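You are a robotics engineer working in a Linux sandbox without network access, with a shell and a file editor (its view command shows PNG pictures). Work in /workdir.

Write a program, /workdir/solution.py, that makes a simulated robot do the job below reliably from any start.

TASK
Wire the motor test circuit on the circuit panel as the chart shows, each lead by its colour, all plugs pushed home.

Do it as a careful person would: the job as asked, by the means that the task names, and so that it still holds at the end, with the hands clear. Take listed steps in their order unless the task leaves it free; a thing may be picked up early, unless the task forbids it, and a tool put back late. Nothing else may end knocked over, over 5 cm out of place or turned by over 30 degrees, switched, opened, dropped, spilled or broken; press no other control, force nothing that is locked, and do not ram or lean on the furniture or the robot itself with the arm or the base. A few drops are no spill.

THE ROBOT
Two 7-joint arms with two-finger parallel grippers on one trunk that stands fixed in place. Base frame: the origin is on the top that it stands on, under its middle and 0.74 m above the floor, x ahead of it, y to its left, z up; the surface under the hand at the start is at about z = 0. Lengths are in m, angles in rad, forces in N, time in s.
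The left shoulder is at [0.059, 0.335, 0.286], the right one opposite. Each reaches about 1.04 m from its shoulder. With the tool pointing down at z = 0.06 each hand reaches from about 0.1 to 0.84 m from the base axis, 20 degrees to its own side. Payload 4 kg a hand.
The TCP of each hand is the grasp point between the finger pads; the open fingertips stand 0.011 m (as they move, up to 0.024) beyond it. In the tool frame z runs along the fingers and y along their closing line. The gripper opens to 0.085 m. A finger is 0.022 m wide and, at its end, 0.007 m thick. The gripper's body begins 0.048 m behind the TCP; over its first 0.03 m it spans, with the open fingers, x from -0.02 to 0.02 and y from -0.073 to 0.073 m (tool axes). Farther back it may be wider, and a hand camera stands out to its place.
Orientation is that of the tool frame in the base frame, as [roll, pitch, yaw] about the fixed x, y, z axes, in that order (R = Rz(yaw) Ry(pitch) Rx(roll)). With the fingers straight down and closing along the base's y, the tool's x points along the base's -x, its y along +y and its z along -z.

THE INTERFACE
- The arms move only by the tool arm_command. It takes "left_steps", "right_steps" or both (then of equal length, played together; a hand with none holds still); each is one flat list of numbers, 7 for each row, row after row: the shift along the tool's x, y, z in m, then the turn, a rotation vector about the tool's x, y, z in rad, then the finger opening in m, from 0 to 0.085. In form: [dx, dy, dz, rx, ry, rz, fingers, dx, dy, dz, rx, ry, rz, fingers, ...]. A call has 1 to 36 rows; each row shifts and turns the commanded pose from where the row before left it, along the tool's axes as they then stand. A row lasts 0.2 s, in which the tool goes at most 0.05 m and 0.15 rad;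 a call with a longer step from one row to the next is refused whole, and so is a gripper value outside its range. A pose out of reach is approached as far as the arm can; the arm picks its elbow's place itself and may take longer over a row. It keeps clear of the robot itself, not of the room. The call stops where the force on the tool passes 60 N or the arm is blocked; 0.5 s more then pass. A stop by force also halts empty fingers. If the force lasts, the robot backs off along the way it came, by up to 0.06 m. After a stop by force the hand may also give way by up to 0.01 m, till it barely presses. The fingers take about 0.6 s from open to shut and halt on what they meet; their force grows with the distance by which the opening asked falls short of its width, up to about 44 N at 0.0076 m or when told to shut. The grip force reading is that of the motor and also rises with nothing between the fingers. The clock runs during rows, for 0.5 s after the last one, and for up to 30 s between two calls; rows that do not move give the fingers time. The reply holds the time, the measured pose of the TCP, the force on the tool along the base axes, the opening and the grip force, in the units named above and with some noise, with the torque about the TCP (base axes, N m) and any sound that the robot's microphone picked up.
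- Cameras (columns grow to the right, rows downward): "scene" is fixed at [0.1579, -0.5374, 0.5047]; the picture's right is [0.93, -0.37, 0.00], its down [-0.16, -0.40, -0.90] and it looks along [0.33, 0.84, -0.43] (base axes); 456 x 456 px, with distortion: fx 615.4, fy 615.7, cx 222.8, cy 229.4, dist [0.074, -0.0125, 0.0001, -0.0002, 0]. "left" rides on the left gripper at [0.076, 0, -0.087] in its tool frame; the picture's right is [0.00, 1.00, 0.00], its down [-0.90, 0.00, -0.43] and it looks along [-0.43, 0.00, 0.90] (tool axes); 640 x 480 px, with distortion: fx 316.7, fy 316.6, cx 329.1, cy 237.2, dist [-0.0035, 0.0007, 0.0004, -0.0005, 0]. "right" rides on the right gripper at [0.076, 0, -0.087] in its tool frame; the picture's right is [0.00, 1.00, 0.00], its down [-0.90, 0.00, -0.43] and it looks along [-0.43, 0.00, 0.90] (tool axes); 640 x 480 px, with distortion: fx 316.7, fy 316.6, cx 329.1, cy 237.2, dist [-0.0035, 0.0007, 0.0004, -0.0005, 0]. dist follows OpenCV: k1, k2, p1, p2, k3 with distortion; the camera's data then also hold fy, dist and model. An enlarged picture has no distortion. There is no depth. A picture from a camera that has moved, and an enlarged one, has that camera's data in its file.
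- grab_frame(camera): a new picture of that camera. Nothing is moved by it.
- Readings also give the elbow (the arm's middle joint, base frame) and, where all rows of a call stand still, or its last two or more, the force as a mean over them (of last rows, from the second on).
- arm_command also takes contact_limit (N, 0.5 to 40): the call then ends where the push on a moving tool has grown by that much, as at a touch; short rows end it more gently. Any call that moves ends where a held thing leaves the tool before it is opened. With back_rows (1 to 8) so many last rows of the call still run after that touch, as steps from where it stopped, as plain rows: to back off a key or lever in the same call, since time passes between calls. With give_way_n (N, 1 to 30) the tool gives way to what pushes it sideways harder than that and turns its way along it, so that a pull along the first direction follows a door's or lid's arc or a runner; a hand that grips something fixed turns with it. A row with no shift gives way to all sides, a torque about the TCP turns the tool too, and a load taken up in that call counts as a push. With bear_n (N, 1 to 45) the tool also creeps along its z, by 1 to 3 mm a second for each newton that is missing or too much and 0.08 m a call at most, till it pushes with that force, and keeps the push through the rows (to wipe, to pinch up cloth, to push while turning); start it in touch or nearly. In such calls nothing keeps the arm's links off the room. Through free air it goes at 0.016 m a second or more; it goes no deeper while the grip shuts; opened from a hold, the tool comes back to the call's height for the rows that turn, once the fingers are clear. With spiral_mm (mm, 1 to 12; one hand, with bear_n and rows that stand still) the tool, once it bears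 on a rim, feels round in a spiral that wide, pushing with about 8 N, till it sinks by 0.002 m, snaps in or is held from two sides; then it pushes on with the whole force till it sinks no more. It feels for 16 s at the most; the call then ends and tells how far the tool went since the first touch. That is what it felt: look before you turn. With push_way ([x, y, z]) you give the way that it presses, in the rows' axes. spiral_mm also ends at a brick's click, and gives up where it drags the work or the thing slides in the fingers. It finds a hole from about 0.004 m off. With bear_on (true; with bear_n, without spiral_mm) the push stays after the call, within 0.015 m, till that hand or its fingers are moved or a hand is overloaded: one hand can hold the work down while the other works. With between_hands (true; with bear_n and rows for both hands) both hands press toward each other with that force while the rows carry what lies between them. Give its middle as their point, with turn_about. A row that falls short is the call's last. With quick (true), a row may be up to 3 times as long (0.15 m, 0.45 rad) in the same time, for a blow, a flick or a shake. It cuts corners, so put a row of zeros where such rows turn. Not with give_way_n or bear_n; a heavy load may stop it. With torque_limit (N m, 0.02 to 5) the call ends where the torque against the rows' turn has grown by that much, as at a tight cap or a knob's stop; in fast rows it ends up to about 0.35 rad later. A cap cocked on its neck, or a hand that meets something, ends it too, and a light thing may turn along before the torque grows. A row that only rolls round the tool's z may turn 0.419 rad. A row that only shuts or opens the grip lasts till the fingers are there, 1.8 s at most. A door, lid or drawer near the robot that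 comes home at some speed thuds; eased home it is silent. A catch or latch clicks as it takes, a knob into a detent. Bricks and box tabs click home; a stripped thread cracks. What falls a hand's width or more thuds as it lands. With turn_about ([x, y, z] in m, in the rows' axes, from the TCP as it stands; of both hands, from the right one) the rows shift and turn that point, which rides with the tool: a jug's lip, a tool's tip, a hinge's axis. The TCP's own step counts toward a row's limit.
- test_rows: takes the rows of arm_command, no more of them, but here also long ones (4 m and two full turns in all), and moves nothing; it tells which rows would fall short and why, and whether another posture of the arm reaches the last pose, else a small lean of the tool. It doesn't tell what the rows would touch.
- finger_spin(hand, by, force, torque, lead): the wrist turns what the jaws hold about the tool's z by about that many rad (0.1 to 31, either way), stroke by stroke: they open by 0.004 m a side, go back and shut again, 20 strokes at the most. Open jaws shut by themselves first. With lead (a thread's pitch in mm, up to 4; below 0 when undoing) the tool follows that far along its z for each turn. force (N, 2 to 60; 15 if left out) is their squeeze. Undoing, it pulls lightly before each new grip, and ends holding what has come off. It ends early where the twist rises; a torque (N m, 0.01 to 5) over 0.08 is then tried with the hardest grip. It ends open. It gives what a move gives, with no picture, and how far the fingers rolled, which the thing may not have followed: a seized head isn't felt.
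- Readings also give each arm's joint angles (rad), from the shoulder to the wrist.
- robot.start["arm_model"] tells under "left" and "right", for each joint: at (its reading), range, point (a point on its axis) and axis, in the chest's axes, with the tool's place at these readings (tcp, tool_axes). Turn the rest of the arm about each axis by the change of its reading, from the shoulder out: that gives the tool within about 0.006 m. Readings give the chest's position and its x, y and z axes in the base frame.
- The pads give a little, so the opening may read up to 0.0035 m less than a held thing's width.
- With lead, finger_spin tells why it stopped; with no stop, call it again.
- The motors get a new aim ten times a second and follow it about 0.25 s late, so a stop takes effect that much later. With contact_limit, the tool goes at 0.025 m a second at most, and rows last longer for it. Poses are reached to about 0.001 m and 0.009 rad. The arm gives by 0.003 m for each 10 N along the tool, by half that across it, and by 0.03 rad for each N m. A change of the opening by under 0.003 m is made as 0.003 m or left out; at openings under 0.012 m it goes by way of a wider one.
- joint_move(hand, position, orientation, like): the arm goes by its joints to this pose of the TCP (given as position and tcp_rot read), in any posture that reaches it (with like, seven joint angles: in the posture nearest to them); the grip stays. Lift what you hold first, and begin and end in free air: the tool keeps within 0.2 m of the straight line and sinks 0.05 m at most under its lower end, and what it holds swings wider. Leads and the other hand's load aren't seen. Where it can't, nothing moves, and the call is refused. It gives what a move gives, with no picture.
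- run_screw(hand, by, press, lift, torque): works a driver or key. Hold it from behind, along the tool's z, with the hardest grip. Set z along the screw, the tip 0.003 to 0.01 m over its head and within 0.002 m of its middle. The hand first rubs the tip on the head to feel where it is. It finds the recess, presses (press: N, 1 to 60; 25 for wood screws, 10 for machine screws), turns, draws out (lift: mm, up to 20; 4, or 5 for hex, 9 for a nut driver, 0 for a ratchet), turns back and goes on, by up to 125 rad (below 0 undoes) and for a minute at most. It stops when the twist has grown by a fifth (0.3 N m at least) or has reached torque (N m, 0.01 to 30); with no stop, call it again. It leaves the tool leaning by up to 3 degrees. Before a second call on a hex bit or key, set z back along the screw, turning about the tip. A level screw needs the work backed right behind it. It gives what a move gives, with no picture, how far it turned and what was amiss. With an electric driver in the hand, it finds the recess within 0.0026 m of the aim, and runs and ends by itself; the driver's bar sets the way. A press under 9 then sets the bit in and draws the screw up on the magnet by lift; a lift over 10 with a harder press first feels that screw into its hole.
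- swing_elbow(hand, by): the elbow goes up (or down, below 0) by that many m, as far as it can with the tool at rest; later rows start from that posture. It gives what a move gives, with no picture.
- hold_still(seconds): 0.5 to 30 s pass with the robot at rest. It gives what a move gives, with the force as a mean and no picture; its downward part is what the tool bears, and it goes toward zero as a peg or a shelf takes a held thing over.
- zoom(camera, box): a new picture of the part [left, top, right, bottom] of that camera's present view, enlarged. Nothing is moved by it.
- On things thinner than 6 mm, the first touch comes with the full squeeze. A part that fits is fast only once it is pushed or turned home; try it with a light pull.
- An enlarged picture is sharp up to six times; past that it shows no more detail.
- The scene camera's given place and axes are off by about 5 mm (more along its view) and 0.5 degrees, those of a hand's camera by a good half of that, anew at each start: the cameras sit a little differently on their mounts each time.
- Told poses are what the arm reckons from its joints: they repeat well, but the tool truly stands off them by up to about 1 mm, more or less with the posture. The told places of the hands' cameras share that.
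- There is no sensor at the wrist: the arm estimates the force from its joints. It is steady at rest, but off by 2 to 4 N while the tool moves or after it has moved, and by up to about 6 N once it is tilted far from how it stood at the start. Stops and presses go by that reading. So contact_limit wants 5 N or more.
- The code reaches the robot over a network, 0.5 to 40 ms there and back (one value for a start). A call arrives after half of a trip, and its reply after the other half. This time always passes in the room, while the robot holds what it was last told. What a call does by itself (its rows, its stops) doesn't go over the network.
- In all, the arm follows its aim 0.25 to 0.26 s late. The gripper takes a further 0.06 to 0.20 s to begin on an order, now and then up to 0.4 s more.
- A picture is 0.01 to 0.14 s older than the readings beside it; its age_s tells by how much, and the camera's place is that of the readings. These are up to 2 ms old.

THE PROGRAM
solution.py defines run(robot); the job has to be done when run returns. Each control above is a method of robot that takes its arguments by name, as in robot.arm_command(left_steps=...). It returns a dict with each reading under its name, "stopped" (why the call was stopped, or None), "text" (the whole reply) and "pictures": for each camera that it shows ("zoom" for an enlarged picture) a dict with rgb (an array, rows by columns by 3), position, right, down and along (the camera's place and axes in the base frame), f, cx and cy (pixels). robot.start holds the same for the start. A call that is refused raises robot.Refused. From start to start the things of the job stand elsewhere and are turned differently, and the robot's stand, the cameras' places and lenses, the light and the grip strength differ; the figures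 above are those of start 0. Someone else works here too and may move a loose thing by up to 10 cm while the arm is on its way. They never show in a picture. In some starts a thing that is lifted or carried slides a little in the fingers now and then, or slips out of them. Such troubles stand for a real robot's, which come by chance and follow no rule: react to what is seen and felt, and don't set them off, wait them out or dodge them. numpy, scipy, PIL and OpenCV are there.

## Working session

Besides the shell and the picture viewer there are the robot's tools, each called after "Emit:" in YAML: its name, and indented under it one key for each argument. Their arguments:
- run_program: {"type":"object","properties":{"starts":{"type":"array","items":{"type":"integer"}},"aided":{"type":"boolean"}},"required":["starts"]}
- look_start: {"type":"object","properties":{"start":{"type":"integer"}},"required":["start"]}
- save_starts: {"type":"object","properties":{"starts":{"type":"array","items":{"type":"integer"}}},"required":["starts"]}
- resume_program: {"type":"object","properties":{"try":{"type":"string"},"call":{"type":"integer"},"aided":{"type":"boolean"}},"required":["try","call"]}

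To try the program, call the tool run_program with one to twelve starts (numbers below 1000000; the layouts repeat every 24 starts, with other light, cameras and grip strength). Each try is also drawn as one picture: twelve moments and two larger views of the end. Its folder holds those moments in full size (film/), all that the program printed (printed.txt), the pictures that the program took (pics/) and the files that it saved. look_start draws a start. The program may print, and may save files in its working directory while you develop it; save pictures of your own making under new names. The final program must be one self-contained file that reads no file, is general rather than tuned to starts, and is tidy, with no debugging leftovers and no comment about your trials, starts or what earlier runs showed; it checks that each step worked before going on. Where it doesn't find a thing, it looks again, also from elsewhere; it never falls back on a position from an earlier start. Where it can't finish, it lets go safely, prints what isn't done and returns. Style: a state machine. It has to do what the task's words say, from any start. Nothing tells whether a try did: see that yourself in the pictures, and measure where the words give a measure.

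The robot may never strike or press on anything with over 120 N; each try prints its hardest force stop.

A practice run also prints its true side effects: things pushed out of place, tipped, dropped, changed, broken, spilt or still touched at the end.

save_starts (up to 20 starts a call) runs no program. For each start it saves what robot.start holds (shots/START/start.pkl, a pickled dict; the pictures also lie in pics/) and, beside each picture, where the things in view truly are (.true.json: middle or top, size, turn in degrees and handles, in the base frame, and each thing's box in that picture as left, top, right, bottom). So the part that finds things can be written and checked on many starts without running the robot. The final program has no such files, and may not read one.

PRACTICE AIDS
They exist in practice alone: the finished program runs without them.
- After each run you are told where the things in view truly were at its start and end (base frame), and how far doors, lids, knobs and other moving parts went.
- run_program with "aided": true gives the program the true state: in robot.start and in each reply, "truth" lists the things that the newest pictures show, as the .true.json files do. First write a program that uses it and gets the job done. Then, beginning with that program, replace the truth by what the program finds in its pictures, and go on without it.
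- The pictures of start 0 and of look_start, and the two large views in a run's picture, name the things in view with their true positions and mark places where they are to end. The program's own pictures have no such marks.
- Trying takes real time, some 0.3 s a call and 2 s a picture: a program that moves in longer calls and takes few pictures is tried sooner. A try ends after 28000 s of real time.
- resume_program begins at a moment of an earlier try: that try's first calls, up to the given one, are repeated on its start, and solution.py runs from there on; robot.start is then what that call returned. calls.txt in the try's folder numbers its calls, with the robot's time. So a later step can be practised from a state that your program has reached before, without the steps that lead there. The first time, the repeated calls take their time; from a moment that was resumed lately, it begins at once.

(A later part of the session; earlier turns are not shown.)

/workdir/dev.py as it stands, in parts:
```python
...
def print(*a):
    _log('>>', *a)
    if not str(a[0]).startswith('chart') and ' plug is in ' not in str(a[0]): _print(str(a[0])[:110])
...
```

```bash
cd /workdir; cat src/e_rig.py
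```

```text
# ---------------------------------------------------------------- moving

def too_near(free):
    """Whether a path with these clearances ends too near to something, or gets nearer to it than it began."""
    return free[-1] < 0 or free.min() < min(free[0] - MM, 0)


class Rig:
    """The robot's controls, with checks, and paths that keep clear of the room."""

    def __init__(self, robot, room):
        self.robot, self.room, self.reading = robot, room, robot.start
        x, _, z = np.array(self.reading["chest axes"])
        chest = frame(self.reading["chest position"], z, x)
        self.arms = {hand: Arm(self.reading["arm_model"][hand], chest) for hand in OTHER}
        self.opening = {hand: min(self.width(hand), 0.085) for hand in OTHER}
        self.mount = {hand: CAMERA for hand in OTHER}
        self.caution = 0.02
        self.heard = set()

    def pose(self, hand):
        pose = motion(self.reading[f"{hand}_position"])
        pose[:3, :3] = Rotation.from_euler("xyz", self.reading[f"{hand}_tcp_rot"]).as_matrix()
        return pose

    def width(self, hand):
        return self.reading[f"{hand}_gripper_width"]

    def force(self, hand):
        return np.array(self.reading[f"{hand}_force"])

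    def stance(self, hand):
        joints = np.array(self.reading[f"{hand}_joint angles"])
        tool, points, _ = self.arms[hand].forward(joints)
        return Stance(hand, joints, self.pose(hand), Arm.skeleton(tool, points))

    def command(self, hand, steps, **options):
        """Play rows of six numbers with the hand's opening; gives the reason of a stop."""
        for first in range(0, len(steps), 36):
            rows = [float(v) for step in steps[first:first + 36] for v in (*step, self.opening[hand])]
            try:
                self.reading = self.robot.arm_command(**{f"{hand}_steps": rows}, **options)
            except self.robot.Refused as refusal:
                raise Trouble(f"the {hand} hand's move was refused: {refusal}") from refusal
            self.heard.update(word for line in self.reading["text"].splitlines() if line.startswith("heard")
                              for word in ("snap", "pop") if word in line)
            if self.reading["stopped"]:
                return self.reading["stopped"]
        return None

    def play(self, hand, poses, **options):
        """Lead the tool through these poses; gives the reason of a stop."""
        path = [self.pose(hand), *poses, poses[-1]]
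        steps = [inverse(a) @ b for a, b in zip(path, path[1:])]
        return self.command(hand, [(*s[:3, 3], *turn_of(s[:3, :3])) for s in steps], **options)

    def paced(self, hand, poses):
        """A path with more poses where a joint would have to turn so fast that the elbow takes another way."""
        joints, path = self.stance(hand).joints, [self.pose(hand)]
        for pose in poses:
            before, joints = joints, (self.arms[hand].follow(joints, [pose], strict=False) or [joints])[0]
            step, count = inverse(path[-1]) @ pose, int(np.abs(joints - before).max() / 0.165) + 1
            path += [path[-1] @ motion(share * step[:3, 3], share * turn_of(step[:3, :3]))
                     for share in np.arange(1, count + 1) / count]
        return path[1:]

    def sure_part(self, hand, poses):
        """How many of these poses can be played before the elbow, which picks its own way, could meet a wall."""
        stance = self.stance(hand)
        if not (followed := self.arms[hand].follow(stance.joints, poses, strict=False)):
            return len(poses)
        elbows = np.vstack([stance.skeleton[ELBOW], followed[1][:, ELBOW]])
        doubt = np.minimum(0.2 * np.cumsum(np.linalg.norm(np.diff(elbows, axis=0), axis=1)), 0.035)
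        free = self.room.side_distance(elbows) - LINK_RADII[ELBOW]
        return int(np.logical_and.accumulate(free[1:] - doubt > min(0.004, free[0] - 0.004)).sum())

    def move(self, hand, poses, **options):
        """Play a path that has to be followed to its end, in parts where the elbow has little room."""
        poses = self.paced(hand, poses)
        while poses:
            if not (count := self.sure_part(hand, poses)):
                self.raise_elbow(hand)
                poses[:1] = sweep(self.pose(hand), poses[0])
                if not (count := self.sure_part(hand, poses)):
                    raise Trouble(f"the {hand} elbow has no room")
            self.arrive(hand, poses[:count], **options)
            poses = poses[count:]

    def arrive(self, hand, poses, **options):
        """Play a path and check that the hand got to its end; a blocked arm goes back a little."""
        path = [self.pose(hand), *poses]
        stopped = self.play(hand, poses, **options)
        misses = [gap(self.pose(hand), pose) @ np.array([1, 0.2]) for pose in path]
        if stopped and "blocked" in stopped:
            self.play(hand, chain(self.pose(hand), *path[max(np.argmin(misses) - 1, 0)::-1][:4]))
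            self.caution = min(self.caution + 0.008, 0.05)
        elif not stopped and 0.004 < misses[-1] < 0.03:
            stopped = self.play(hand, poses[-1:], **options)
        distance, angle = gap(self.pose(hand), poses[-1])
        if stopped or distance > 0.006 or angle > 0.05:
            raise Trouble(f"the {hand} hand did not arrive ({stopped or 'it fell short'})")

    def attempt(self, hand, poses):
        """Play a path that may be given up on the way; tells whether the hand got to its end."""
        try:
            self.move(hand, poses)
        except Trouble:
            return False
        return True

    def line(self, hand, target, pace=0.04, **options):
        self.move(hand, sweep(self.pose(hand), target, pace), **options)

    def trim(self, hand, target):
        """Take out what is left of the way to a pose that has to be exact."""
        distance, angle = gap(self.pose(hand), target)
        if distance > 0.5 * MM or angle > 0.008:
            self.line(hand, target, 0.01)

    def go(self, hand, target):
        """Travel through free air, from above if there is room, so as not to catch a cord from below.

        Tells whether there was a way.
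        """
        for rise in (0.05, 0, 0.05, 0):
            above, other = shifted(target, rise * UP), self.stance(OTHER[hand])
            found, descent = self.route(self.stance(hand), above, other), chain(above, target, pace=0.02)
            if found and self.trace(found[1], descent, other):
                self.move(hand, found[0] + descent)
                return True
            if not rise:
                self.raise_elbow(hand)
        return False

    def grip(self, hand, opening):
        self.opening[hand] = opening
        self.command(hand, [np.zeros(6)] * 2)

    def unrolling(self, stance, pose=None):
        """A pose, by default just over the present one, and its joint angles with no link rolled round.

        None unless the arm is free to swing there.
        """
        arm, other = self.arms[stance.hand], self.stance(OTHER[stance.hand])
        pose = shifted(stance.pose, 0.04 * UP) if pose is None else pose
        if (joints := arm.unrolled(pose)) is None:
            return None
        way = [arm.forward(each)[:2] for each in np.linspace(stance.joints, joints, 24)]
        tools, skeletons = np.array([tool for tool, _ in way]), np.array([arm.skeleton(*each) for each in way])
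        places, ends = tools[:, :3, 3], tools[[0, -1], :3, 3]
        if segment_distance(places, *ends).max() > 0.185 or places[:, 2].min() < ends[:, 2].min() - 0.04:
            return None
        if too_near(self.clearance(tools, other, 0.13)) or too_near(self.link_clearance(skeletons, other)):
            return None
        return pose, joints

    def unroll(self, hand, anywhere=False):
        """Swing an empty hand's arm back by its joints if a link has rolled round toward its stops.

        With anywhere, the hand may go to a resting place for that.
        """
        stance = self.stance(hand)
        if Arm.roll(stance.joints) < 1 or not self.opening[hand]:
            return
        anywhere, poses = anywhere and Arm.roll(stance.joints) > 1.3, [None]
        if anywhere:
            poses += sorted(self.resting_places(hand), key=lambda pose: gap(stance.pose, pose) @ np.array([1, 0.1]))
        for pose, joints in filter(None, (self.unrolling(stance, each) for each in poses)):
            with contextlib.suppress(self.robot.Refused):
                self.reading = self.robot.joint_move(
                    hand=hand, position=pose[:3, 3].tolist(), like=joints.tolist(),
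                    orientation=Rotation.from_matrix(pose[:3, :3]).as_euler("xyz").tolist())
                return
        found = anywhere and self.way_out(hand, self.pose(OTHER[hand])[:3, 3],
                                          lambda end: Arm.roll(end.joints) < 1 or self.unrolling(end), 600)
        if found and self.attempt(hand, found[0]):
            self.unroll(hand)

    def raise_elbow(self, hand):
        """Undo the elbow's drift to the side, as far as there is room."""
        self.unroll(hand)
        stance = self.stance(hand)
        skeletons = self.arms[hand].swing(stance.joints)
        if len(skeletons):
            free = self.link_clearance(np.concatenate([stance.skeleton[None], skeletons]), self.stance(OTHER[hand]))
            free = free[1:] > min(free[0] - MM, 0.022)
            rise = skeletons[np.logical_and.accumulate(free), ELBOW, 2] - stance.skeleton[ELBOW, 2]
            if len(rise) and rise[-1] > 0.012:
                with contextlib.suppress(self.robot.Refused):
                    self.reading = self.robot.swing_elbow(hand=hand, by=float(rise[-1]))

    def jaws(self, hand):
        """A gripper's boxes as its fingers stand; open ones are drawn a little thicker."""
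        boxes = gripper_boxes(self.width(hand) + 0.003)
        inner = gripper_boxes(self.width(hand) - 0.002)[:FINGER_BOXES]
        return np.vstack([boxes, inner]) if self.opening[hand] else boxes

    def screens(self, hand, pose):
        """All that can hide a thing from a hand's camera when its tool has this pose."""
        other = self.stance(OTHER[hand])
        return [(pose, self.jaws(hand)), (other.pose, self.jaws(other.hand)), *other.screens(), *self.room.screens()]

    def camera(self, hand):
        pose = self.pose(hand)
        return Camera(pose @ self.mount[hand], self.screens(hand, pose))

    def look(self, hand, points=None, margin=0.0):
        """A picture from a hand's camera, enlarged to the part that shows these points."""
        box, camera = np.array([0, 0, 640, 480]), self.camera(hand)
        if points is not None:
            pixels, reach = camera.project(points), margin / camera.pixel_size(points)[:, None]
            low, high = np.clip([(pixels - reach).min(0), (pixels + reach).max(0)], 0, box[2:])
            size = box[2:] * max(((high - low) / box[2:]).max(), 1 / 6)
            low = np.clip((low + high - size) / 2, 0, box[2:] - size)
            box = np.r_[low, low + size]
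        reply = self.robot.zoom(camera=hand, box=[int(round(edge)) for edge in box])
        return View(reply["pictures"]["zoom"], self.pose(hand), self.mount[hand], camera.screens)

    def take_view(self, hand, points, sight, distance, top=None):
        """Bring a hand's camera to where it shows most of the points, seen about along sight.

        With top, a direction, the picture's top should lie that way. Tells whether it got there.
        """
        middle, stance, other = points.mean(0), self.stance(hand), self.stance(OTHER[hand])
        ways = frame(middle, sight, heading(0))[:3, :3]
        options = []
        for (side, off), scale, spin in itertools.product(
                [(0, 0), *itertools.product(range(0, 360, 60), (15, 30))], (1, 0.85, 1.2), range(0, 360, 30)):
            along = ways @ heading(side, off - 90)
            camera = frame(middle - scale * distance * along, along, ways @ heading(spin))
            pose = camera @ motion(turn=(-0.28, 0, 0)) @ inverse(CAMERA)
            way, turn = gap(stance.pose, pose)
            cost = off / 60 + abs(scale - 1) + way + 0.15 * turn
            options.append((cost + (0 if top is None else angle_between(pose[:3, 0], top) / 60), pose))
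        costs, poses = map(np.array, zip(*options))
        fit = self.arms[hand].within_reach(poses)
        fit[fit] = self.clearance(poses[fit], other, 0.11) > 0 if fit.any() else False
        queue, rolling = sorted((cost, index, False) for index, cost in enumerate(costs) if fit[index]), set()
        for _ in range(400):
            if not queue:
                break
            cost, index, rated = heapq.heappop(queue)
            if not rated:
                shown = Camera(poses[index] @ CAMERA, self.screens(hand, poses[index])).shows(points).mean()
                if shown > 0.4:
                    heapq.heappush(queue, (cost + 6 * (1 - shown), index, True))
            elif found := self.route(stance, poses[index], other):
                if Arm.roll(found[1].joints) < max(Arm.roll(stance.joints), 1.3) or index in rolling:
                    return self.attempt(hand, found[0])
                rolling.add(index)
                heapq.heappush(queue, (cost + 0.5, index, True))
        return False

    def resting_places(self, hand):
        """Free poses for an idle hand, with its tool pointing about down."""
        side = self.arms[hand].points[1][1]
        poses = np.array([
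            frame((x, side * share, z), heading(0, 90 - tilt), heading(yaw, 1))
            for x, share, z, tilt, yaw in itertools.product(
                (0.2, 0.28, 0.36, 0.44, 0.52), (0.4, 0.8, 1.0, 1.3, 1.6), (0.22, 0.32, 0.42), (-15, 0),
                range(0, 360, 90))])
        poses = poses[self.arms[hand].within_reach(poses)]
        return poses[self.clearance(poses, self.stance(OTHER[hand]), 0.11) > 0]

    def way_out(self, hand, point, suits=bool, tries=120):
        """The path that takes an idle hand well away from a point to a stance that suits, and that stance; or None."""
        stance, other = self.stance(hand), self.stance(OTHER[hand])
        for pose in sorted(self.resting_places(hand), key=lambda pose: gap(stance.pose, pose) @ np.array([0.2, 0.03])
                           - min(np.linalg.norm((pose[:3, 3] - point) * (1, 1, 0.4)), 0.45))[:tries]:
            if (found := self.route(stance, pose, other)) and suits(found[1]):
                return found
        return None

    def make_room(self, hand, point):
        """Take an idle hand away from a point."""
        if found := self.way_out(hand, point) or self.wriggle(hand) and self.way_out(hand, point):
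            self.attempt(hand, found[0])

    def wriggle(self, hand):
        """Bring an arm out of a corner to an easy posture, by small shifts and turns; tells whether it did."""
        other, order, seen = self.stance(OTHER[hand]), itertools.count(1), set()
        queue = [(0, 0, [], self.stance(hand))]
        while queue and len(seen) < 2500:
            _, _, path, start = heapq.heappop(queue)
            if Arm.strain(start.joints) < 1:
                return bool(path) and self.attempt(hand, path)
            for way in np.vstack([np.eye(3), -np.eye(3)]):
                turn = motion(turn=0.3 * way @ start.pose[:3, :3])
                for target in (shifted(start.pose, 0.05 * way), start.pose @ turn):
                    key = tuple(np.round(target[:3, [0, 2, 3]] / (0.5, 0.25, 0.04)).ravel())
                    steps = sweep(start.pose, target, 0.03)
                    if key not in seen and (end := self.trace(start, steps, other, 0.1)):
                        seen.add(key)
                        cost = Arm.strain(end.joints) + 0.01 * len(path + steps)
                        heapq.heappush(queue, (cost, next(order), path + steps, end))
        return False

    def rise(self, hand):
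        """Lift a hand straight up out of the reach of cords, if there is room."""
        stance = self.stance(hand)
        path = sweep(stance.pose, shifted(stance.pose, (0.23 - stance.pose[2, 3]) * UP), 0.025)
        if stance.pose[2, 3] < 0.22 and self.trace(stance, path, self.stance(OTHER[hand])):
            self.play(hand, path)

    def duck(self, hand):
        """Lower a hand whose arm stands close under the shelf, and draw it in."""
        stance, other = self.stance(hand), self.stance(OTHER[hand])
        if self.link_clearance(stance.skeleton[None], None) < 0:
            for back in (0.08, 0.05, 0.11):
                path = sweep(stance.pose, shifted(stance.pose, (-back, 0, min(0.21 - stance.pose[2, 3], -0.02))), 0.02)
                if self.trace(stance, path, other):
                    self.play(hand, path)
                    return

    def back_off(self, hand):
        """Draw a hand back from whatever it is near, and up."""
        for _ in range(2):
            stance, other = self.stance(hand), self.stance(OTHER[hand])
            back, height = -stance.pose[:3, 2], stance.pose[2, 3]
            if height > 0.145 and np.linalg.norm(stance.pose[:3, 3] - other.pose[:3, 3]) > 0.12:
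                return
            rise = max(0.16 - height, 0.04)
            for shift in (rise * back, rise * UP, rise * UP + 0.05 * heading(0), rise * UP - 0.05 * heading(0)):
                poses = sweep(stance.pose, shifted(stance.pose, shift), 0.02)
                if self.trace(stance, poses, other):
                    self.play(hand, poses)
                    break

    def clearance(self, poses, other, floor):
        """For each pose, how far the gripper is from coming too near anything.

        It has to stay floor above the table; with no floor it may all but touch the
        table, the panel and the other gripper.
        """
        poses = np.array(poses)
        points = np.vstack([FINGER_POINTS, HAND_POINTS]) @ poses[:, :3, :3].transpose(0, 2, 1)
        points += poses[:, None, :3, 3]
        free = np.minimum(self.room.side_distance(points) - np.minimum(MARGINS + 0.008, 0.014),
                          self.room.ground_distance(points) - MARGINS)
        for arm in self.arms.values():
            free = np.minimum(free, segment_distance(points, arm.points[1] * (1, 1, 0), arm.points[1]) - 0.08)
        if floor:
            free = np.minimum(free, points[..., 2] - floor)
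        free = free.min(1)
        if other is not None:
            near = np.linalg.norm(poses[:, None, :3, 3] - other.skeleton, axis=-1).min(1) < 0.36
            if near.any():
                points = points[near]
                links = cdist(points.reshape(-1, 3), other.skeleton) - LINK_RADII - 0.015
                body = box_distance(place(inverse(other.pose), points), HAND_BOXES[FINGER_BOXES:])
                free[near] = np.min([free[near], links.reshape(len(points), -1).min(1),
                                     body.min(1) - (0.02 if floor else 0.002)], axis=0)
        return free

    def link_clearance(self, skeletons, other):
        """For each skeleton, how far the arm is from coming too near anything."""
        links = skeletons[:, 2:]
        free = np.minimum(self.room.side_distance(links), self.room.ground_distance(links)) - self.caution
        if other is not None:
            reach = np.linalg.norm(links[:, :, None] - other.skeleton, axis=-1) - LINK_RADII
            body = box_distance(place(inverse(other.pose), links), HAND_BOXES)
            free = np.min([free, reach.min(-1) - 0.015, body - 0.012], axis=0)
        return (free - LINK_RADII[2:]).min(1)

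    def trace(self, stance, poses, other, floor=None):
        """How the arm stands after these poses, or None if it can't follow them safely."""
        arm = self.arms[stance.hand]
        if not arm.within_reach(np.array(poses[1:] or poses)).all():
            return None
        if too_near(self.clearance([stance.pose, *poses], other, floor)):
            return None
        if not (followed := arm.follow(stance.joints, poses)):
            return None
        joints, skeletons = followed
        if arm.is_flipped(joints) and not arm.is_flipped(stance.joints):
            return None
        if too_near(self.link_clearance(np.concatenate([stance.skeleton[None], skeletons]), other)):
            return None
        return Stance(stance.hand, joints, poses[-1], skeletons[-1])

    def route(self, stance, target, other, leash=None):
        """A path through free air and the stance at its end, or None.

        With a leash, a point and a length, the tool stays so near to that point.
        """
        start = stance.pose
        floor = min(0.11, start[2, 3] - 0.05, target[2, 3] - 0.05)
        if not self.arms[stance.hand].within_reach(target) or self.clearance([target], other, floor) < 0:
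            return None
        outward = unit((start[:3, 3] + target[:3, 3] - 2 * self.arms[stance.hand].points[1]) * (1, 1, 0))
        aside = unit(self.arms[stance.hand].points[1] * (0, 1, 0))
        detours = (0 * UP, 0.08 * UP, 0.05 * UP + 0.08 * outward, 0.05 * UP - 0.08 * outward,
                   0.05 * UP - 0.1 * aside, 0.05 * UP + 0.1 * aside)
        for long_way in (False, True):
            rough = sweep(start, target, 0.04, long_way)[::-3][::-1]
            ending = self.arms[stance.hand].follow(stance.joints, rough, strict=False)
            if not ending or self.link_clearance(ending[1][-1:], other) < -0.005:
                continue
            for detour in detours:
                poses = sweep(start, target, 0.032 if detour.any() else 0.04, long_way)
                if detour.any():
                    bulge = np.minimum(1.3 * np.sin(np.linspace(0, np.pi, len(poses) + 1)[1:]), 1)
                    poses = [shifted(pose, share * detour) for pose, share in zip(poses, bulge)]
                places = np.array([start, *poses])[:, :3, 3]
                if np.linalg.norm(np.diff(places, axis=0), axis=1).max() > 0.049:
                    continue
                if leash:
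                    reach = np.linalg.norm(places - leash[0], axis=1)
                    if reach.max() > max(leash[1], reach[0], reach[-1]) + MM:
                        continue
                if end := self.trace(stance, poses, other, floor):
                    return poses, end
        return None
```

```bash
cd /workdir; cat dev.py; cat build.sh; cat tmp/lib.py; cat tmp/check_end.py; cat runs/048_start324/pics/004_zoom.json
```

```text
# ---- development only
import time as _time, pickle as _pickle
np.set_printoptions(precision=3, suppress=True, linewidth=200)
_truth = {}
def _true_plug(job, colour, plug):
    T = [t for t in _truth.get('t') or [] if t['name'] == colour + ' plug']
    if not T: return ''
    t = min(T, key=lambda t: np.linalg.norm(plug.at(0.0095) - t['centre']))
    return 'err %s tilt %.0f/%s' % (((plug.at(0.0095) - t['centre']) * 1000).round(1), np.degrees(np.arcsin(abs(plug.axis[2]))), t.get('tilt'))
class _Spy:
    def __init__(s, robot): s.r = robot; s.n = 0; s.start = robot.start; s.Refused = robot.Refused
    def __getattr__(s, k):
        f = getattr(s.r, k)
        def g(**kw):
            s.n += 1; r = f(**kw)
            if r.get('truth') is not None: _truth['t'] = r['truth']
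            if r.get('stopped') or 'heard' in r.get('text', ''):
                t = r['text']
                if 'blocked' in (r.get('stopped') or ''): _log('  joints', r['left_joint angles'], r['right_joint angles'], r['left_elbow'], r['right_elbow'])
                _log('  #%d %s: %s %s' % (s.n, k, (r.get('stopped') or '')[:60], [l[:70] for l in t.split('\n') if 'heard' in l or 'since' in l]))
            return r
        return g
_lines = []
def _log(*a):
    _lines.append(' '.join(str(x) for x in a)); open('log.txt', 'a').write(_lines[-1] + '\n')
_print = print
def print(*a):
    _log('>>', *a)
    if not str(a[0]).startswith('chart') and ' plug is in ' not in str(a[0]): _print(str(a[0])[:110])
def _wrap(name):
    f = getattr(Job, name)
    def g(self, *a):
        rig = self.rig; t0 = _time.process_time()
        _log('%s #%d t=%.0f' % (name.upper(), rig.robot.n, rig.reading['t']))
        _pickle.dump(_state(self, name), open('state_%d.pkl' % rig.robot.n, 'wb'))
        try: return f(self, *a)
        finally:
            if name == 'approach' and self.errand:
                e = self.errand; _log('  ', e.plug.front, 'az %.0f el %.0f m %.2f' % (azimuth(e.plug.axis), np.degrees(np.arcsin(e.plug.axis[2])), e.plug.match), _true_plug(self, e.colour, e.plug))
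            if name == 'pick': _log('   w %.1f' % (rig.width(self.errand.pinch.hand) * 1000))
            if name == 'watch' and self.errand and self.errand.pinch:
                e = self.errand; _log('  ', e.colour, e.socket, e.plug.front, 'az %.0f el %.0f m %.2f' % (azimuth(e.plug.axis), np.degrees(np.arcsin(e.plug.axis[2])), e.plug.match), tuple(e.pinch.__dict__.values()), e.direct, {c[0]: len(p) for c, p in self.loose.items()})
            if _time.process_time() - t0 > 6: _log('   cpu %.0f' % (_time.process_time() - t0))
    g.__name__ = name; setattr(Job, name, g)
def _flat(x):
    if isinstance(x, (Plug, Pinch, Errand, Room)): return ('@', type(x).__name__, {k: _flat(v) for k, v in x.__dict__.items()})
    if isinstance(x, dict): return {k: _flat(v) for k, v in x.items()}
    if isinstance(x, list): return [_flat(v) for v in x]
    if isinstance(x, tuple): return tuple(_flat(v) for v in x)
    return x
def _unflat(x):
    if isinstance(x, tuple) and len(x) == 3 and isinstance(x[0], str) and x[0] == '@': return globals()[x[1]](**{k: _unflat(v) for k, v in x[2].items()})
    if isinstance(x, dict): return {k: _unflat(v) for k, v in x.items()}
    if isinstance(x, list): return [_unflat(v) for v in x]
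    if isinstance(x, tuple): return tuple(_unflat(v) for v in x)
    return x
def _state(job, name):
    rig = job.rig
    return _flat(dict(job={k: v for k, v in job.__dict__.items() if k not in ('rig', 'planner', 'views', 'survey', 'surveyed')}, mount=rig.mount, opening=rig.opening, state=name, n=rig.robot.n, model=rig.robot.start['arm_model'], reading={k: v for k, v in rig.reading.items() if k not in ('pictures', 'truth')}))
for _n in 'survey seek_chart calibrate read watch approach pick shove hand_over insert let_stand lay_down recover inspect press unplug'.split(): _wrap(_n)
def _after(cls, name, say):
    f = getattr(cls, name) if cls else globals()[name]
    def g(*a, **k):
        r = f(*a, **k); say(r, *a); return r
    setattr(cls, name, g) if cls else globals().__setitem__(name, g)
_mh = Job.measure_held
def _measure(self, first, *a):
    b = self.held; p = _mh(self, first, *a); h = self.held
    if not p: _log('   held not seen'); return p
    _log('   held', (h.front * 1000).round(1)[::2], 'ang %.0f' % np.degrees(np.arctan2(h.axis[0], h.axis[2])), 'moved', ((h.front - b.front) * 1000).round(1)[::2], '%.0f' % angle_between(h.axis, b.axis), 'm %.2f' % p.match, 'w %.1f' % (self.rig.width(self.holder) * 1000), _true_plug(self, self.errand.colour, p)); return p
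Job.measure_held = _measure
_after(None, 'calibrate', lambda r, *a: _log('   cal rms %.3f' % (r[2] * 1000), [int(np.isfinite(p).sum() // 2) for _, _, p in a[0]]))
_after(Job, 'refine_walls', lambda r, s: _log('   walls %.3f %.3f' % (s.room.walls['back'][1], s.room.walls['left'][1])))
_after(None, 'standing_height', lambda r, v, c, *a: _log('   stands', c, '%.1f/%.2f' % (r[0] * 1000, r[1])))
_after(Job, 'relocate_panel', lambda r, s, *a: _log('   panel' + '?' * (not r), (s.room.panel[:2, 3] * 1000).round(1), '%.1f' % azimuth(s.room.panel[:3, 0])))
_after(Job, 'feel_in', lambda r, s, c: _log('   feel', r, 'cam %.0f' % c))
_after(Job, 'cord_in_way', lambda r, *a: r and _log('   cord', r))
_after(Job, 'cord_under_sleeve', lambda r, s, *a: (_log('   sleeve', r, '#%d' % s.rig.robot.n), _pickle.dump((s.rig.robot.n, _flat(s.held.moved(s.rig.pose(s.holder)))), open('sleeves.pkl', 'ab'))))
_after(Job, 'push_aside', lambda r, *a: _log('   stroke'))
_after(None, 'find_again', lambda r, v, *a: (len(v) == 2 or not r) and _log('   again', len(v), r and round(r.match, 2)))
_fi = Job.feel_in
def _feel(self, camera):
    play = Rig.play
    def play2(rig, hand, poses, **k):
        r = play(rig, hand, poses, **k)
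        if k.get('contact_limit') == 7:
            d = rotate(place(rig.pose(hand), self.held.front) - self.room.socket(self.errand.socket), UP, -camera) * 1000
            _log('   probe %.1f %.1f %.1f' % tuple(d))
        return r
    Rig.play = play2
    try: return _fi(self, camera)
    finally: Rig.play = play
Job.feel_in = _feel
_ph = Job.push_home
def _ph2(s, *a):
    n = s.rig.robot.n; r = _ph(s, *a)
    _log('   home', bool(r), 'n%d' % (s.rig.robot.n - n - 1), ((place(s.rig.pose(s.holder), s.held.front) - s.room.socket(s.errand.socket)) * 1000).round(1), 'F', s.rig.force(s.holder)); return r
Job.push_home = _ph2
_after(Rig, 'take_view', lambda r, s, h, *a: r or _log('   no view', h))
_unroll = Rig.unroll
def _unroll2(self, hand, **k):
    a = self.stance(hand).joints; n = self.robot.n; _unroll(self, hand, **k)
    if self.robot.n > n: _log('   unroll', hand, a.round(1), self.stance(hand).joints.round(1))
Rig.unroll = _unroll2
_after(Rig, 'make_room', lambda r, s, h, *a: _log('   make room', h))
_after(Planner, 'meeting', lambda r, s, g, *a: r and g.pose[2, 3] > 0 and s.rig.opening[g.hand] == 0 and _log('   meet', r.path[-1][:3, 3], tuple(r.takeover.__dict__.values())))
_play = Rig.play
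_ins = Planner.insertion
def _ins2(self, stance, held, socket, seated, other, leash, tried=None):
    r = _ins(self, stance, held, socket, seated, other, leash, tried or ())
    if r and leash and tried is not None: _log('   wind %.0f' % winding([stance.pose, *r[0]], leash[0]))
    return r
Planner.insertion = _ins2
_after(Rig, 'wriggle', lambda r, s, h: _log('   wriggle', h, r))
_after(Rig, 'attempt', lambda r, s, h, *a: r or _log('   GAVE UP', h))
_sp = Rig.sure_part
def _sp2(self, hand, poses):
    r = _sp(self, hand, poses)
    if r < len(poses): _log('   part %s%d/%d' % (hand[0], r, len(poses)))
    return r
Rig.sure_part = _sp2
def _play2(self, hand, poses, **k):
    a = self.stance(hand); o = self.stance(OTHER[hand]); r = _play(self, hand, poses, **k)
    if len(poses) > 4: _pickle.dump((self.robot.n, hand, a.joints, a.pose, np.array(poses), self.stance(hand).joints, r, o.joints), open('moves.pkl', 'ab'))
    return r
Rig.play = _play2
_look = Rig.look
def _look2(self, hand, *a):
    v = _look(self, hand, *a)
    _pickle.dump(dict(hand=hand, tool=v.tool, mount=self.mount[hand], screens=v.screens, f=v.focus, cx=v.middle[0], cy=v.middle[1], truth=_truth.get('t')), open('view_%d.pkl' % self.robot.n, 'wb')); return v
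Rig.look = _look2
Job.MOST_TROUBLES = 12
_RESUME = None
def run(robot):
    spy = _Spy(robot)
    if _RESUME:
        s = min((_unflat(_pickle.loads(__import__('base64').b64decode(x))) for x in _RESUME), key=lambda s: abs(s['reading']['t'] - robot.start['t']))
        spy.start = {**s['reading'], **robot.start, 'arm_model': s['model']}; spy.n = s['n']
    job = Job(spy)
    if _RESUME:
        job.__dict__.update(s['job']); job.rig.room = job.planner.room = job.room; job.rig.mount = s['mount']; job.rig.opening = s['opening']
        job.retaken = getattr(job, 'retaken', [])
        job.survey = lambda: job.watch if s['state'] == 'watch' else getattr(job, s['state'])
    try: job.run()
    finally: _print('t=%.0f calls=%d' % (job.rig.reading['t'], job.rig.robot.n))
#!/bin/bash
# build.sh [dev]
cd /workdir; python - "$@" <<'P'
import glob,sys
s='\n\n\n'.join(open(f).read().strip('\n') for f in sorted(glob.glob('src/*.py')))+'\n'
for extra in sys.argv[1:]: s+=open(extra+'.py').read()
open('solution.py','w').write(s); compile(s,'solution.py','exec'); print(s.count('\n'),'lines')
P
import pickle,sys,json,time,glob,os,re
exec('\n\n'.join(open(f).read() for f in sorted(glob.glob('/workdir/src/*.py'))))
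np.set_printoptions(precision=3,suppress=True,linewidth=200)
_d=open('/workdir/dev.py').read(); exec(_d[_d.index('def _unflat'):_d.index('def _state')])
def rundir(r): return glob.glob(f'/workdir/runs/{r.split(":")[0]}_start{r.split(":")[1]}')[0]
def numbers(r,kind='view'): return sorted(int(re.findall(r'(\d+)\.pkl',f)[0]) for f in glob.glob(rundir(r)+f'/{kind}_*.pkl'))
def load_view(r,n):
    d=rundir(r); v=pickle.load(open(f'{d}/view_{n}.pkl','rb'))
    if 'jpg' in v: v['rgb']=cv2.imdecode(v['jpg'],1)
    else:
        pics=sorted(glob.glob(d+'/pics/*_zoom.png'),key=lambda f:int(os.path.basename(f).split('_')[0]))
        v['rgb']=cv2.imread(pics[numbers(r).index(n)])[...,::-1]
    V=View(v,v['tool'],v['mount'],v['screens']); V.truth=v['truth']; V.hand=v['hand']; V.n=n; return V
def load_state(r,n): return _unflat(pickle.load(open(f'{rundir(r)}/state_{n}.pkl','rb')))
def load_job(r,n):
    s=load_state(r,n)
    class R:
        class Refused(Exception): pass
        start=dict(s['reading'],arm_model=s['model'])
    job=Job(R); job.__dict__.update(s['job']); job.rig.room=job.planner.room=job.room; job.rig.mount=s['mount']; job.rig.opening=s['opening']; return job
def draw(V,plugs=(),mask=False):
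    im=np.ascontiguousarray(V.rgb[...,::-1].astype(np.uint8))
    for p in plugs:
        if p is None: continue
        a,b,c=outline(V.eye,p.front[None],p.axis[None],1e-4); ok=(c&V.shows(a))[0]
        for q,o in zip(V.project(a[0]),ok): cv2.circle(im,tuple(int(x) for x in q),3,(255,0,255) if o else (255,255,255),-1 if o else 1)
        cv2.circle(im,tuple(int(x) for x in V.project(p.at(-PIN))),4,(0,255,255),1)
    cv2.putText(im,f'{V.n}{V.hand[0]}',(4,28),0,1,(255,0,255),2); return im
def sheet(ims,cols=4,scale=0.6,name='a'):
    ims=[cv2.resize(i,(int(640*scale),int(480*scale)),interpolation=cv2.INTER_AREA) for i in ims]
    while len(ims)%cols: ims.append(np.zeros_like(ims[0]))
    cv2.imwrite(f'/workdir/tmp/{name}.png',np.vstack([np.hstack(ims[i:i+cols]) for i in range(0,len(ims),cols)]))
def labels_of(r):
    S=numbers(r,'state'); a=[n for n in S if load_state(r,n)['state']=='calibrate'][-1]; b=min(n for n in S if n>a)
    pose=load_state(r,b)['job']['room'].panel; sights=[]
    for n in numbers(r):
        if a<n<=b:
            v=load_view(r,n); p=search_panel(v,pose)
            if p is not None: sights.append((v.hand,v,panel_collars(v,p)))
    m,p,e=calibrate(sights,pose); return photograph_labels([v for _,v,_ in sights],p)
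import sys, numpy as np
sys.path.insert(0,'/workdir'); import solution as S
W=[('red',('BATTERY +','SWITCH 2')),('yellow',('SWITCH 1','METER +')),('blue',('METER -','MOTOR +')),('green',('BATTERY -','MOTOR -'))]
for line in sys.stdin:
    v=[float(x) for x in line.split()]
    pose=S.on_table(v[1]/1e3,v[2]/1e3,np.radians(v[3])); P=np.reshape(v[4:],(4,2,2))/1e3; worst=0
    for (c,names),p in zip(W,P):
        s=np.array([S.place(pose,S.SOCKETS[n])[:2] for n in names])
        worst=max(worst,min(np.linalg.norm(p-s,axis=1).max(),np.linalg.norm(p[::-1]-s,axis=1).max()))
    print(int(v[0]),'worst plug-to-socket distance %.1f mm'%(worst*1e3))
{"position": [0.2963, 0.049, 0.3183], "right": [0.0011, 1.0, -0.0012], "down": [0.9021, -0.0004, 0.4314], "along": [0.4314, -0.0016, -0.9021], "f": 315.1, "cx": 328.5, "cy": 237.4, "age_s": 0.048}
```

```bash
cd /workdir; cat > tmp/us.py <<'E'
# sheet of an unaided run's pictures: us.py cols scale RUN:START t0 t1
import sys,glob,os,json,cv2,numpy as np
cols,scale,r,t0,t1=int(sys.argv[1]),float(sys.argv[2]),sys.argv[3],float(sys.argv[4]),float(sys.argv[5])
d=glob.glob('/workdir/runs/%s_start%s'%tuple(r.split(':')))[0]
calls=[l.split() for l in open(d+'/calls.txt')]
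zs=[(int(c[0]),float(c[1])) for c in calls if c[3]=='zoom']
pics=sorted(glob.glob(d+'/pics/*_zoom.png'),key=lambda f:int(os.path.basename(f).split('_')[0]))
ims=[]
for (n,t),f in zip(zs,pics):
    if t0<=t<=t1:
        j=json.load(open(f[:-4]+'.json')); im=cv2.resize(cv2.imread(f),(640,480))
        cv2.putText(im,'#%d %.0fs'%(n,t),(4,34),0,1.2,(255,0,255),3); ims.append(cv2.resize(im,None,fx=scale,fy=scale,interpolation=cv2.INTER_AREA))
        print(n,t,np.round(j['position'],2),round(j['f']))
while len(ims)%cols: ims.append(np.zeros_like(ims[0]))
cv2.imwrite('/workdir/tmp/a.png',np.vstack([np.hstack(ims[i:i+cols]) for i in range(0,len(ims),cols)]))
E
python tmp/us.py 7 0.4 048:324 370 560
```

```text
207 385.3 [ 0.14 -0.03  0.25] 677
208 385.5 [ 0.14 -0.03  0.25] 1891
209 385.6 [ 0.14 -0.03  0.25] 1892
210 385.7 [ 0.14 -0.03  0.25] 1892
211 385.8 [ 0.14 -0.03  0.25] 1898
215 403.4 [0.12 0.17 0.3 ] 590
216 403.6 [0.12 0.17 0.3 ] 1892
217 403.7 [0.12 0.17 0.3 ] 1897
218 403.8 [0.12 0.17 0.3 ] 1898
219 403.9 [0.12 0.17 0.3 ] 1889
225 427.5 [0.36 0.44 0.45] 850
226 427.6 [0.36 0.44 0.45] 491
227 427.7 [0.21 0.12 0.25] 415
229 432.0 [0.37 0.42 0.18] 1108
231 434.0 [0.42 0.4  0.19] 1044
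238 443.0 [0.36 0.44 0.45] 850
239 443.1 [0.36 0.44 0.45] 490
240 443.1 [0.21 0.12 0.25] 417
242 447.8 [0.38 0.39 0.2 ] 1069
244 449.7 [0.43 0.37 0.2 ] 1018
251 458.8 [0.36 0.44 0.45] 853
252 458.9 [0.36 0.44 0.45] 491
253 458.9 [0.2  0.12 0.25] 419
257 474.2 [0.19 0.41 0.45] 904
258 474.4 [0.19 0.41 0.45] 561
259 474.4 [ 0.21 -0.05  0.38] 546
262 493.0 [0.15 0.11 0.22] 1062
264 494.9 [0.13 0.16 0.23] 1018
273 524.4 [0.41 0.37 0.35] 1500
274 524.4 [0.4  0.21 0.21] 920
283 539.6 [0.16 0.07 0.21] 472
284 540.4 [0.16 0.08 0.21] 315
287 546.3 [0.41 0.2  0.31] 620
290 552.3 [0.29 0.22 0.21] 438
292 555.4 [0.29 0.22 0.21] 978
293 555.5 [0.49 0.23 0.25] 1895
```

View /workdir/tmp/a.png

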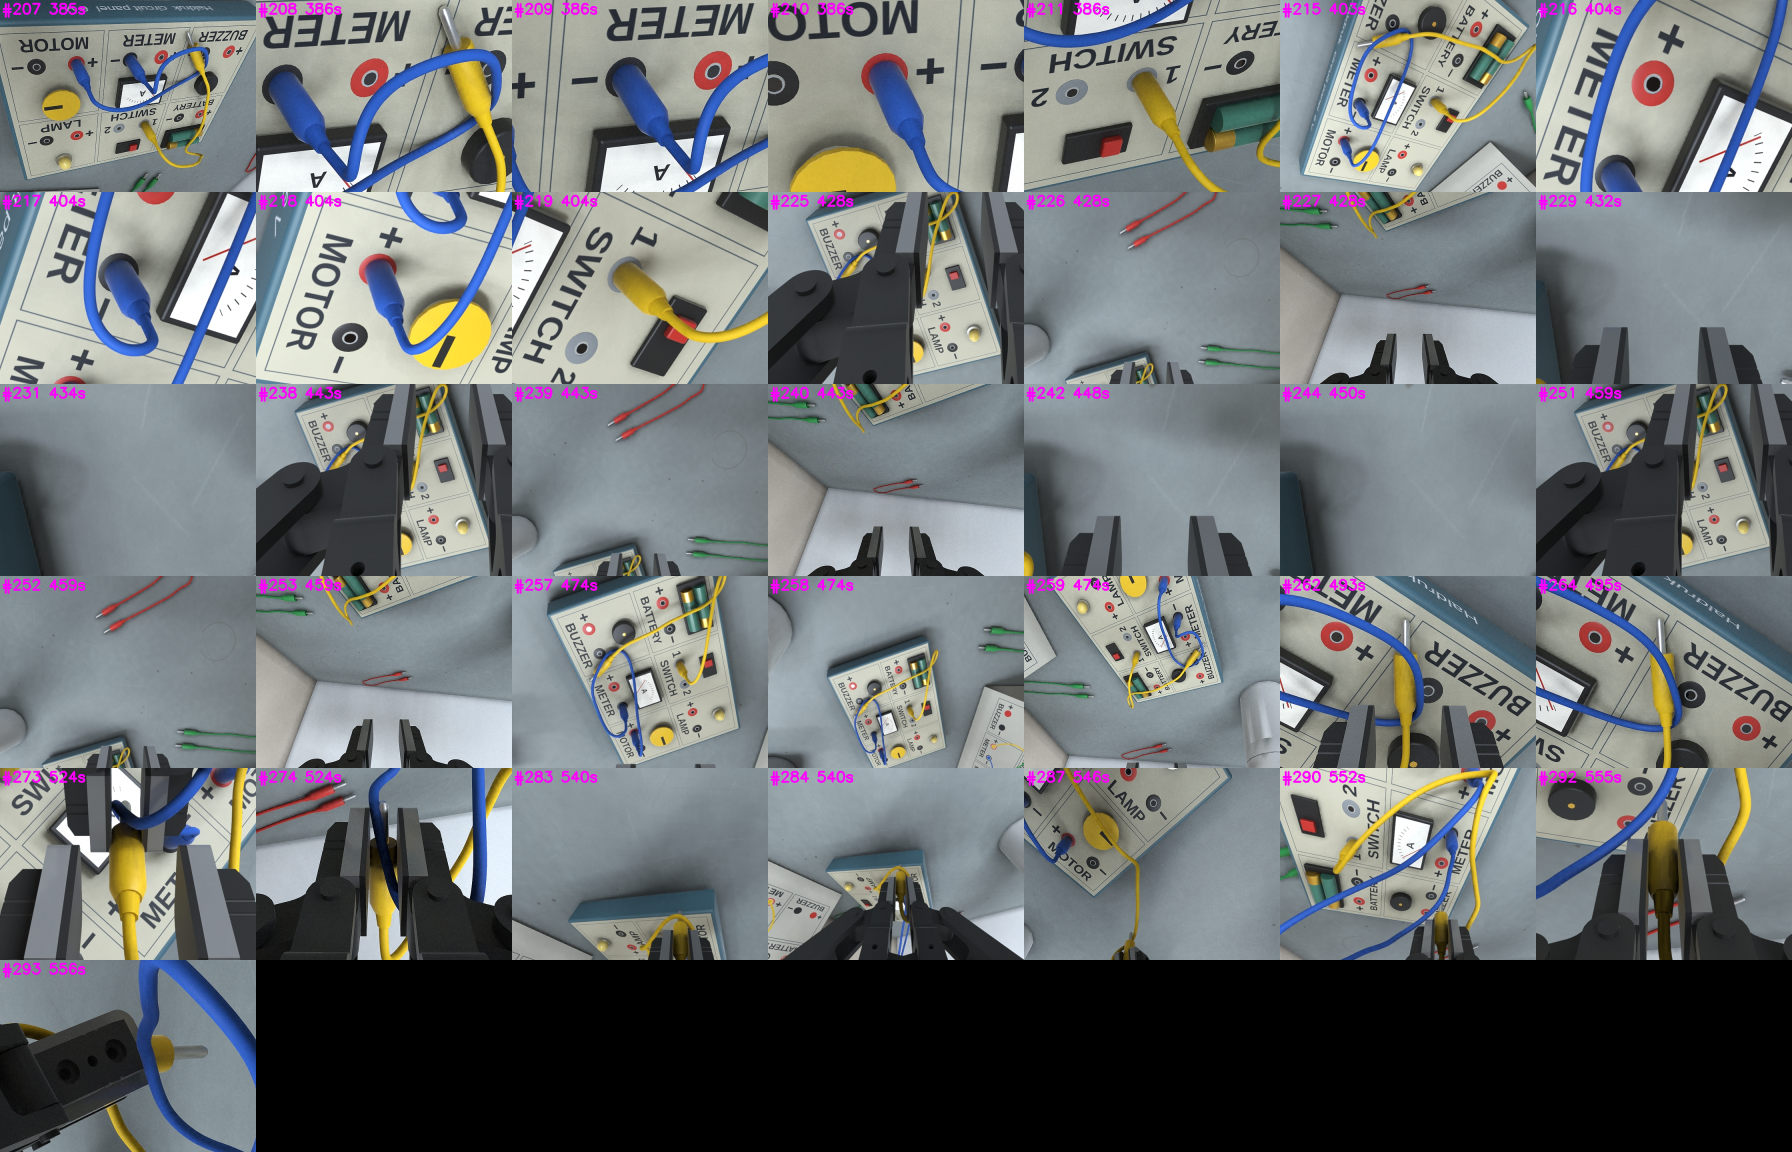

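```bash
cd /workdir; cat runs/048_start328/printed.txt; python tmp/us.py 7 0.4 048:328 790 990 | tr '\n' ';'
```

```text
chart: red BATTERY + to SWITCH 2; yellow SWITCH 1 to METER +; green BATTERY - to MOTOR -; blue METER - to MOTOR +
blue plug is in METER -
blue plug is in MOTOR +
yellow plug is in SWITCH 1
yellow plug is in METER +
red plug is in BATTERY +
red plug is in SWITCH 2
green plug is in BATTERY -
pick: the left hand did not arrive (stopped in row 10 (left hand): the force on the tool changed by as much as was asked; the commanded pose now lies on the row's line, as far along as the tool got)
pick: the left hand did not arrive (stopped in row 9 (left hand): the force on the tool changed by as much as was asked; the commanded pose now lies on the row's line, as far along as the tool got)
shove: the fingers did not shut on the green plug alone
shove: the fingers did not shut on the green plug alone
approach: no grip was found for the plug
green plug is in MOTOR -
yellow plug is in SWITCH 1
yellow plug is in METER +
done: all plugs are home
427 792.7 [0.35 0.48 0.45] 853;428 792.9 [0.35 0.48 0.45] 495;429 792.9 [0.27 0.27 0.28] 359;433 800.2 [0.06 0.53 0.39] 1022;434 800.3 [0.06 0.53 0.39] 578;435 800.4 [0.24 0.02 0.33] 514;439 809.8 [0.19 0.57 0.37] 972;440 810.6 [0.19 0.57 0.37] 315;441 811.4 [0.19 0.57 0.37] 533;442 811.4 [0.15 0.26 0.28] 561;446 817.2 [0.47 0.56 0.37] 936;447 818.0 [0.47 0.56 0.37] 315;448 818.9 [0.47 0.56 0.37] 531;449 819.0 [0.34 0.28 0.26] 512;451 822.3 [0.36 0.49 0.18] 1089;460 841.3 [0.42 0.44 0.35] 1368;461 841.3 [0.29 0.61 0.21] 979;469 853.3 [0.36 0.12 0.21] 535;470 854.1 [0.36 0.12 0.2 ] 315;472 858.1 [0.28 0.39 0.3 ] 634;474 859.8 [0.4  0.13 0.21] 537;476 862.1 [0.4  0.13 0.21] 969;477 862.2 [0.31 0.39 0.19] 1897;481 867.3 [0.31 0.39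 0.19] 1892;482 867.3 [0.4  0.13 0.14] 1215;494 896.8 [0.18 0.15 0.25] 535;495 897.0 [0.18 0.15 0.25] 1895;496 897.0 [0.18 0.15 0.25] 1898;497 897.1 [0.18 0.15 0.25] 1897;498 897.2 [0.18 0.15 0.25] 1890;499 897.3 [0.18 0.15 0.25] 1887;500 897.4 [0.18 0.15 0.25] 1883;501 897.4 [0.18 0.15 0.25] 1892;502 897.5 [0.18 0.15 0.25] 1892;507 917.0 [0.19 0.4  0.25] 513;508 917.1 [0.19 0.4  0.25] 1898;509 917.2 [0.19 0.4  0.25] 1895;510 917.2 [0.19 0.4  0.25] 1895;511 917.3 [0.19 0.4  0.25] 1889;512 917.4 [0.19 0.4  0.25] 1835;513 917.5 [0.19 0.4  0.25] 1784;514 917.6 [0.19 0.4  0.25] 1893;515 917.6 [0.19 0.4  0.25] 1892;518 928.5 [0.28 0.32 0.28] 676;519 929.2 [0.28 0.32 0.28] 315;520 930.0 [0.36 0.54 0.38] 432;521 930.0 [0.28 0.32 0.28] 397;524 936.6 [0.2  0.57 0.33] 946;525 936.7 [0.2  0.57 0.33] 486;526 936.8 [0.25 0.06 0.38] 601;530 950.1 [0.19 0.6  0.37] 972;531 950.2 [0.19 0.6  0.37] 535;532 950.3 [0.14 0.25 0.34] 495;536 957.0 [0.47 0.6  0.37] 929;537 957.0 [0.47 0.6  0.37] 533;538 957.1 [0.43 0.3  0.28] 478;542 973.3 [0.28 0.22 0.41] 776;543 973.5 [0.28 0.22 0.41] 524;544 973.5 [ 0.25 -0.08  0.32] 470;
```

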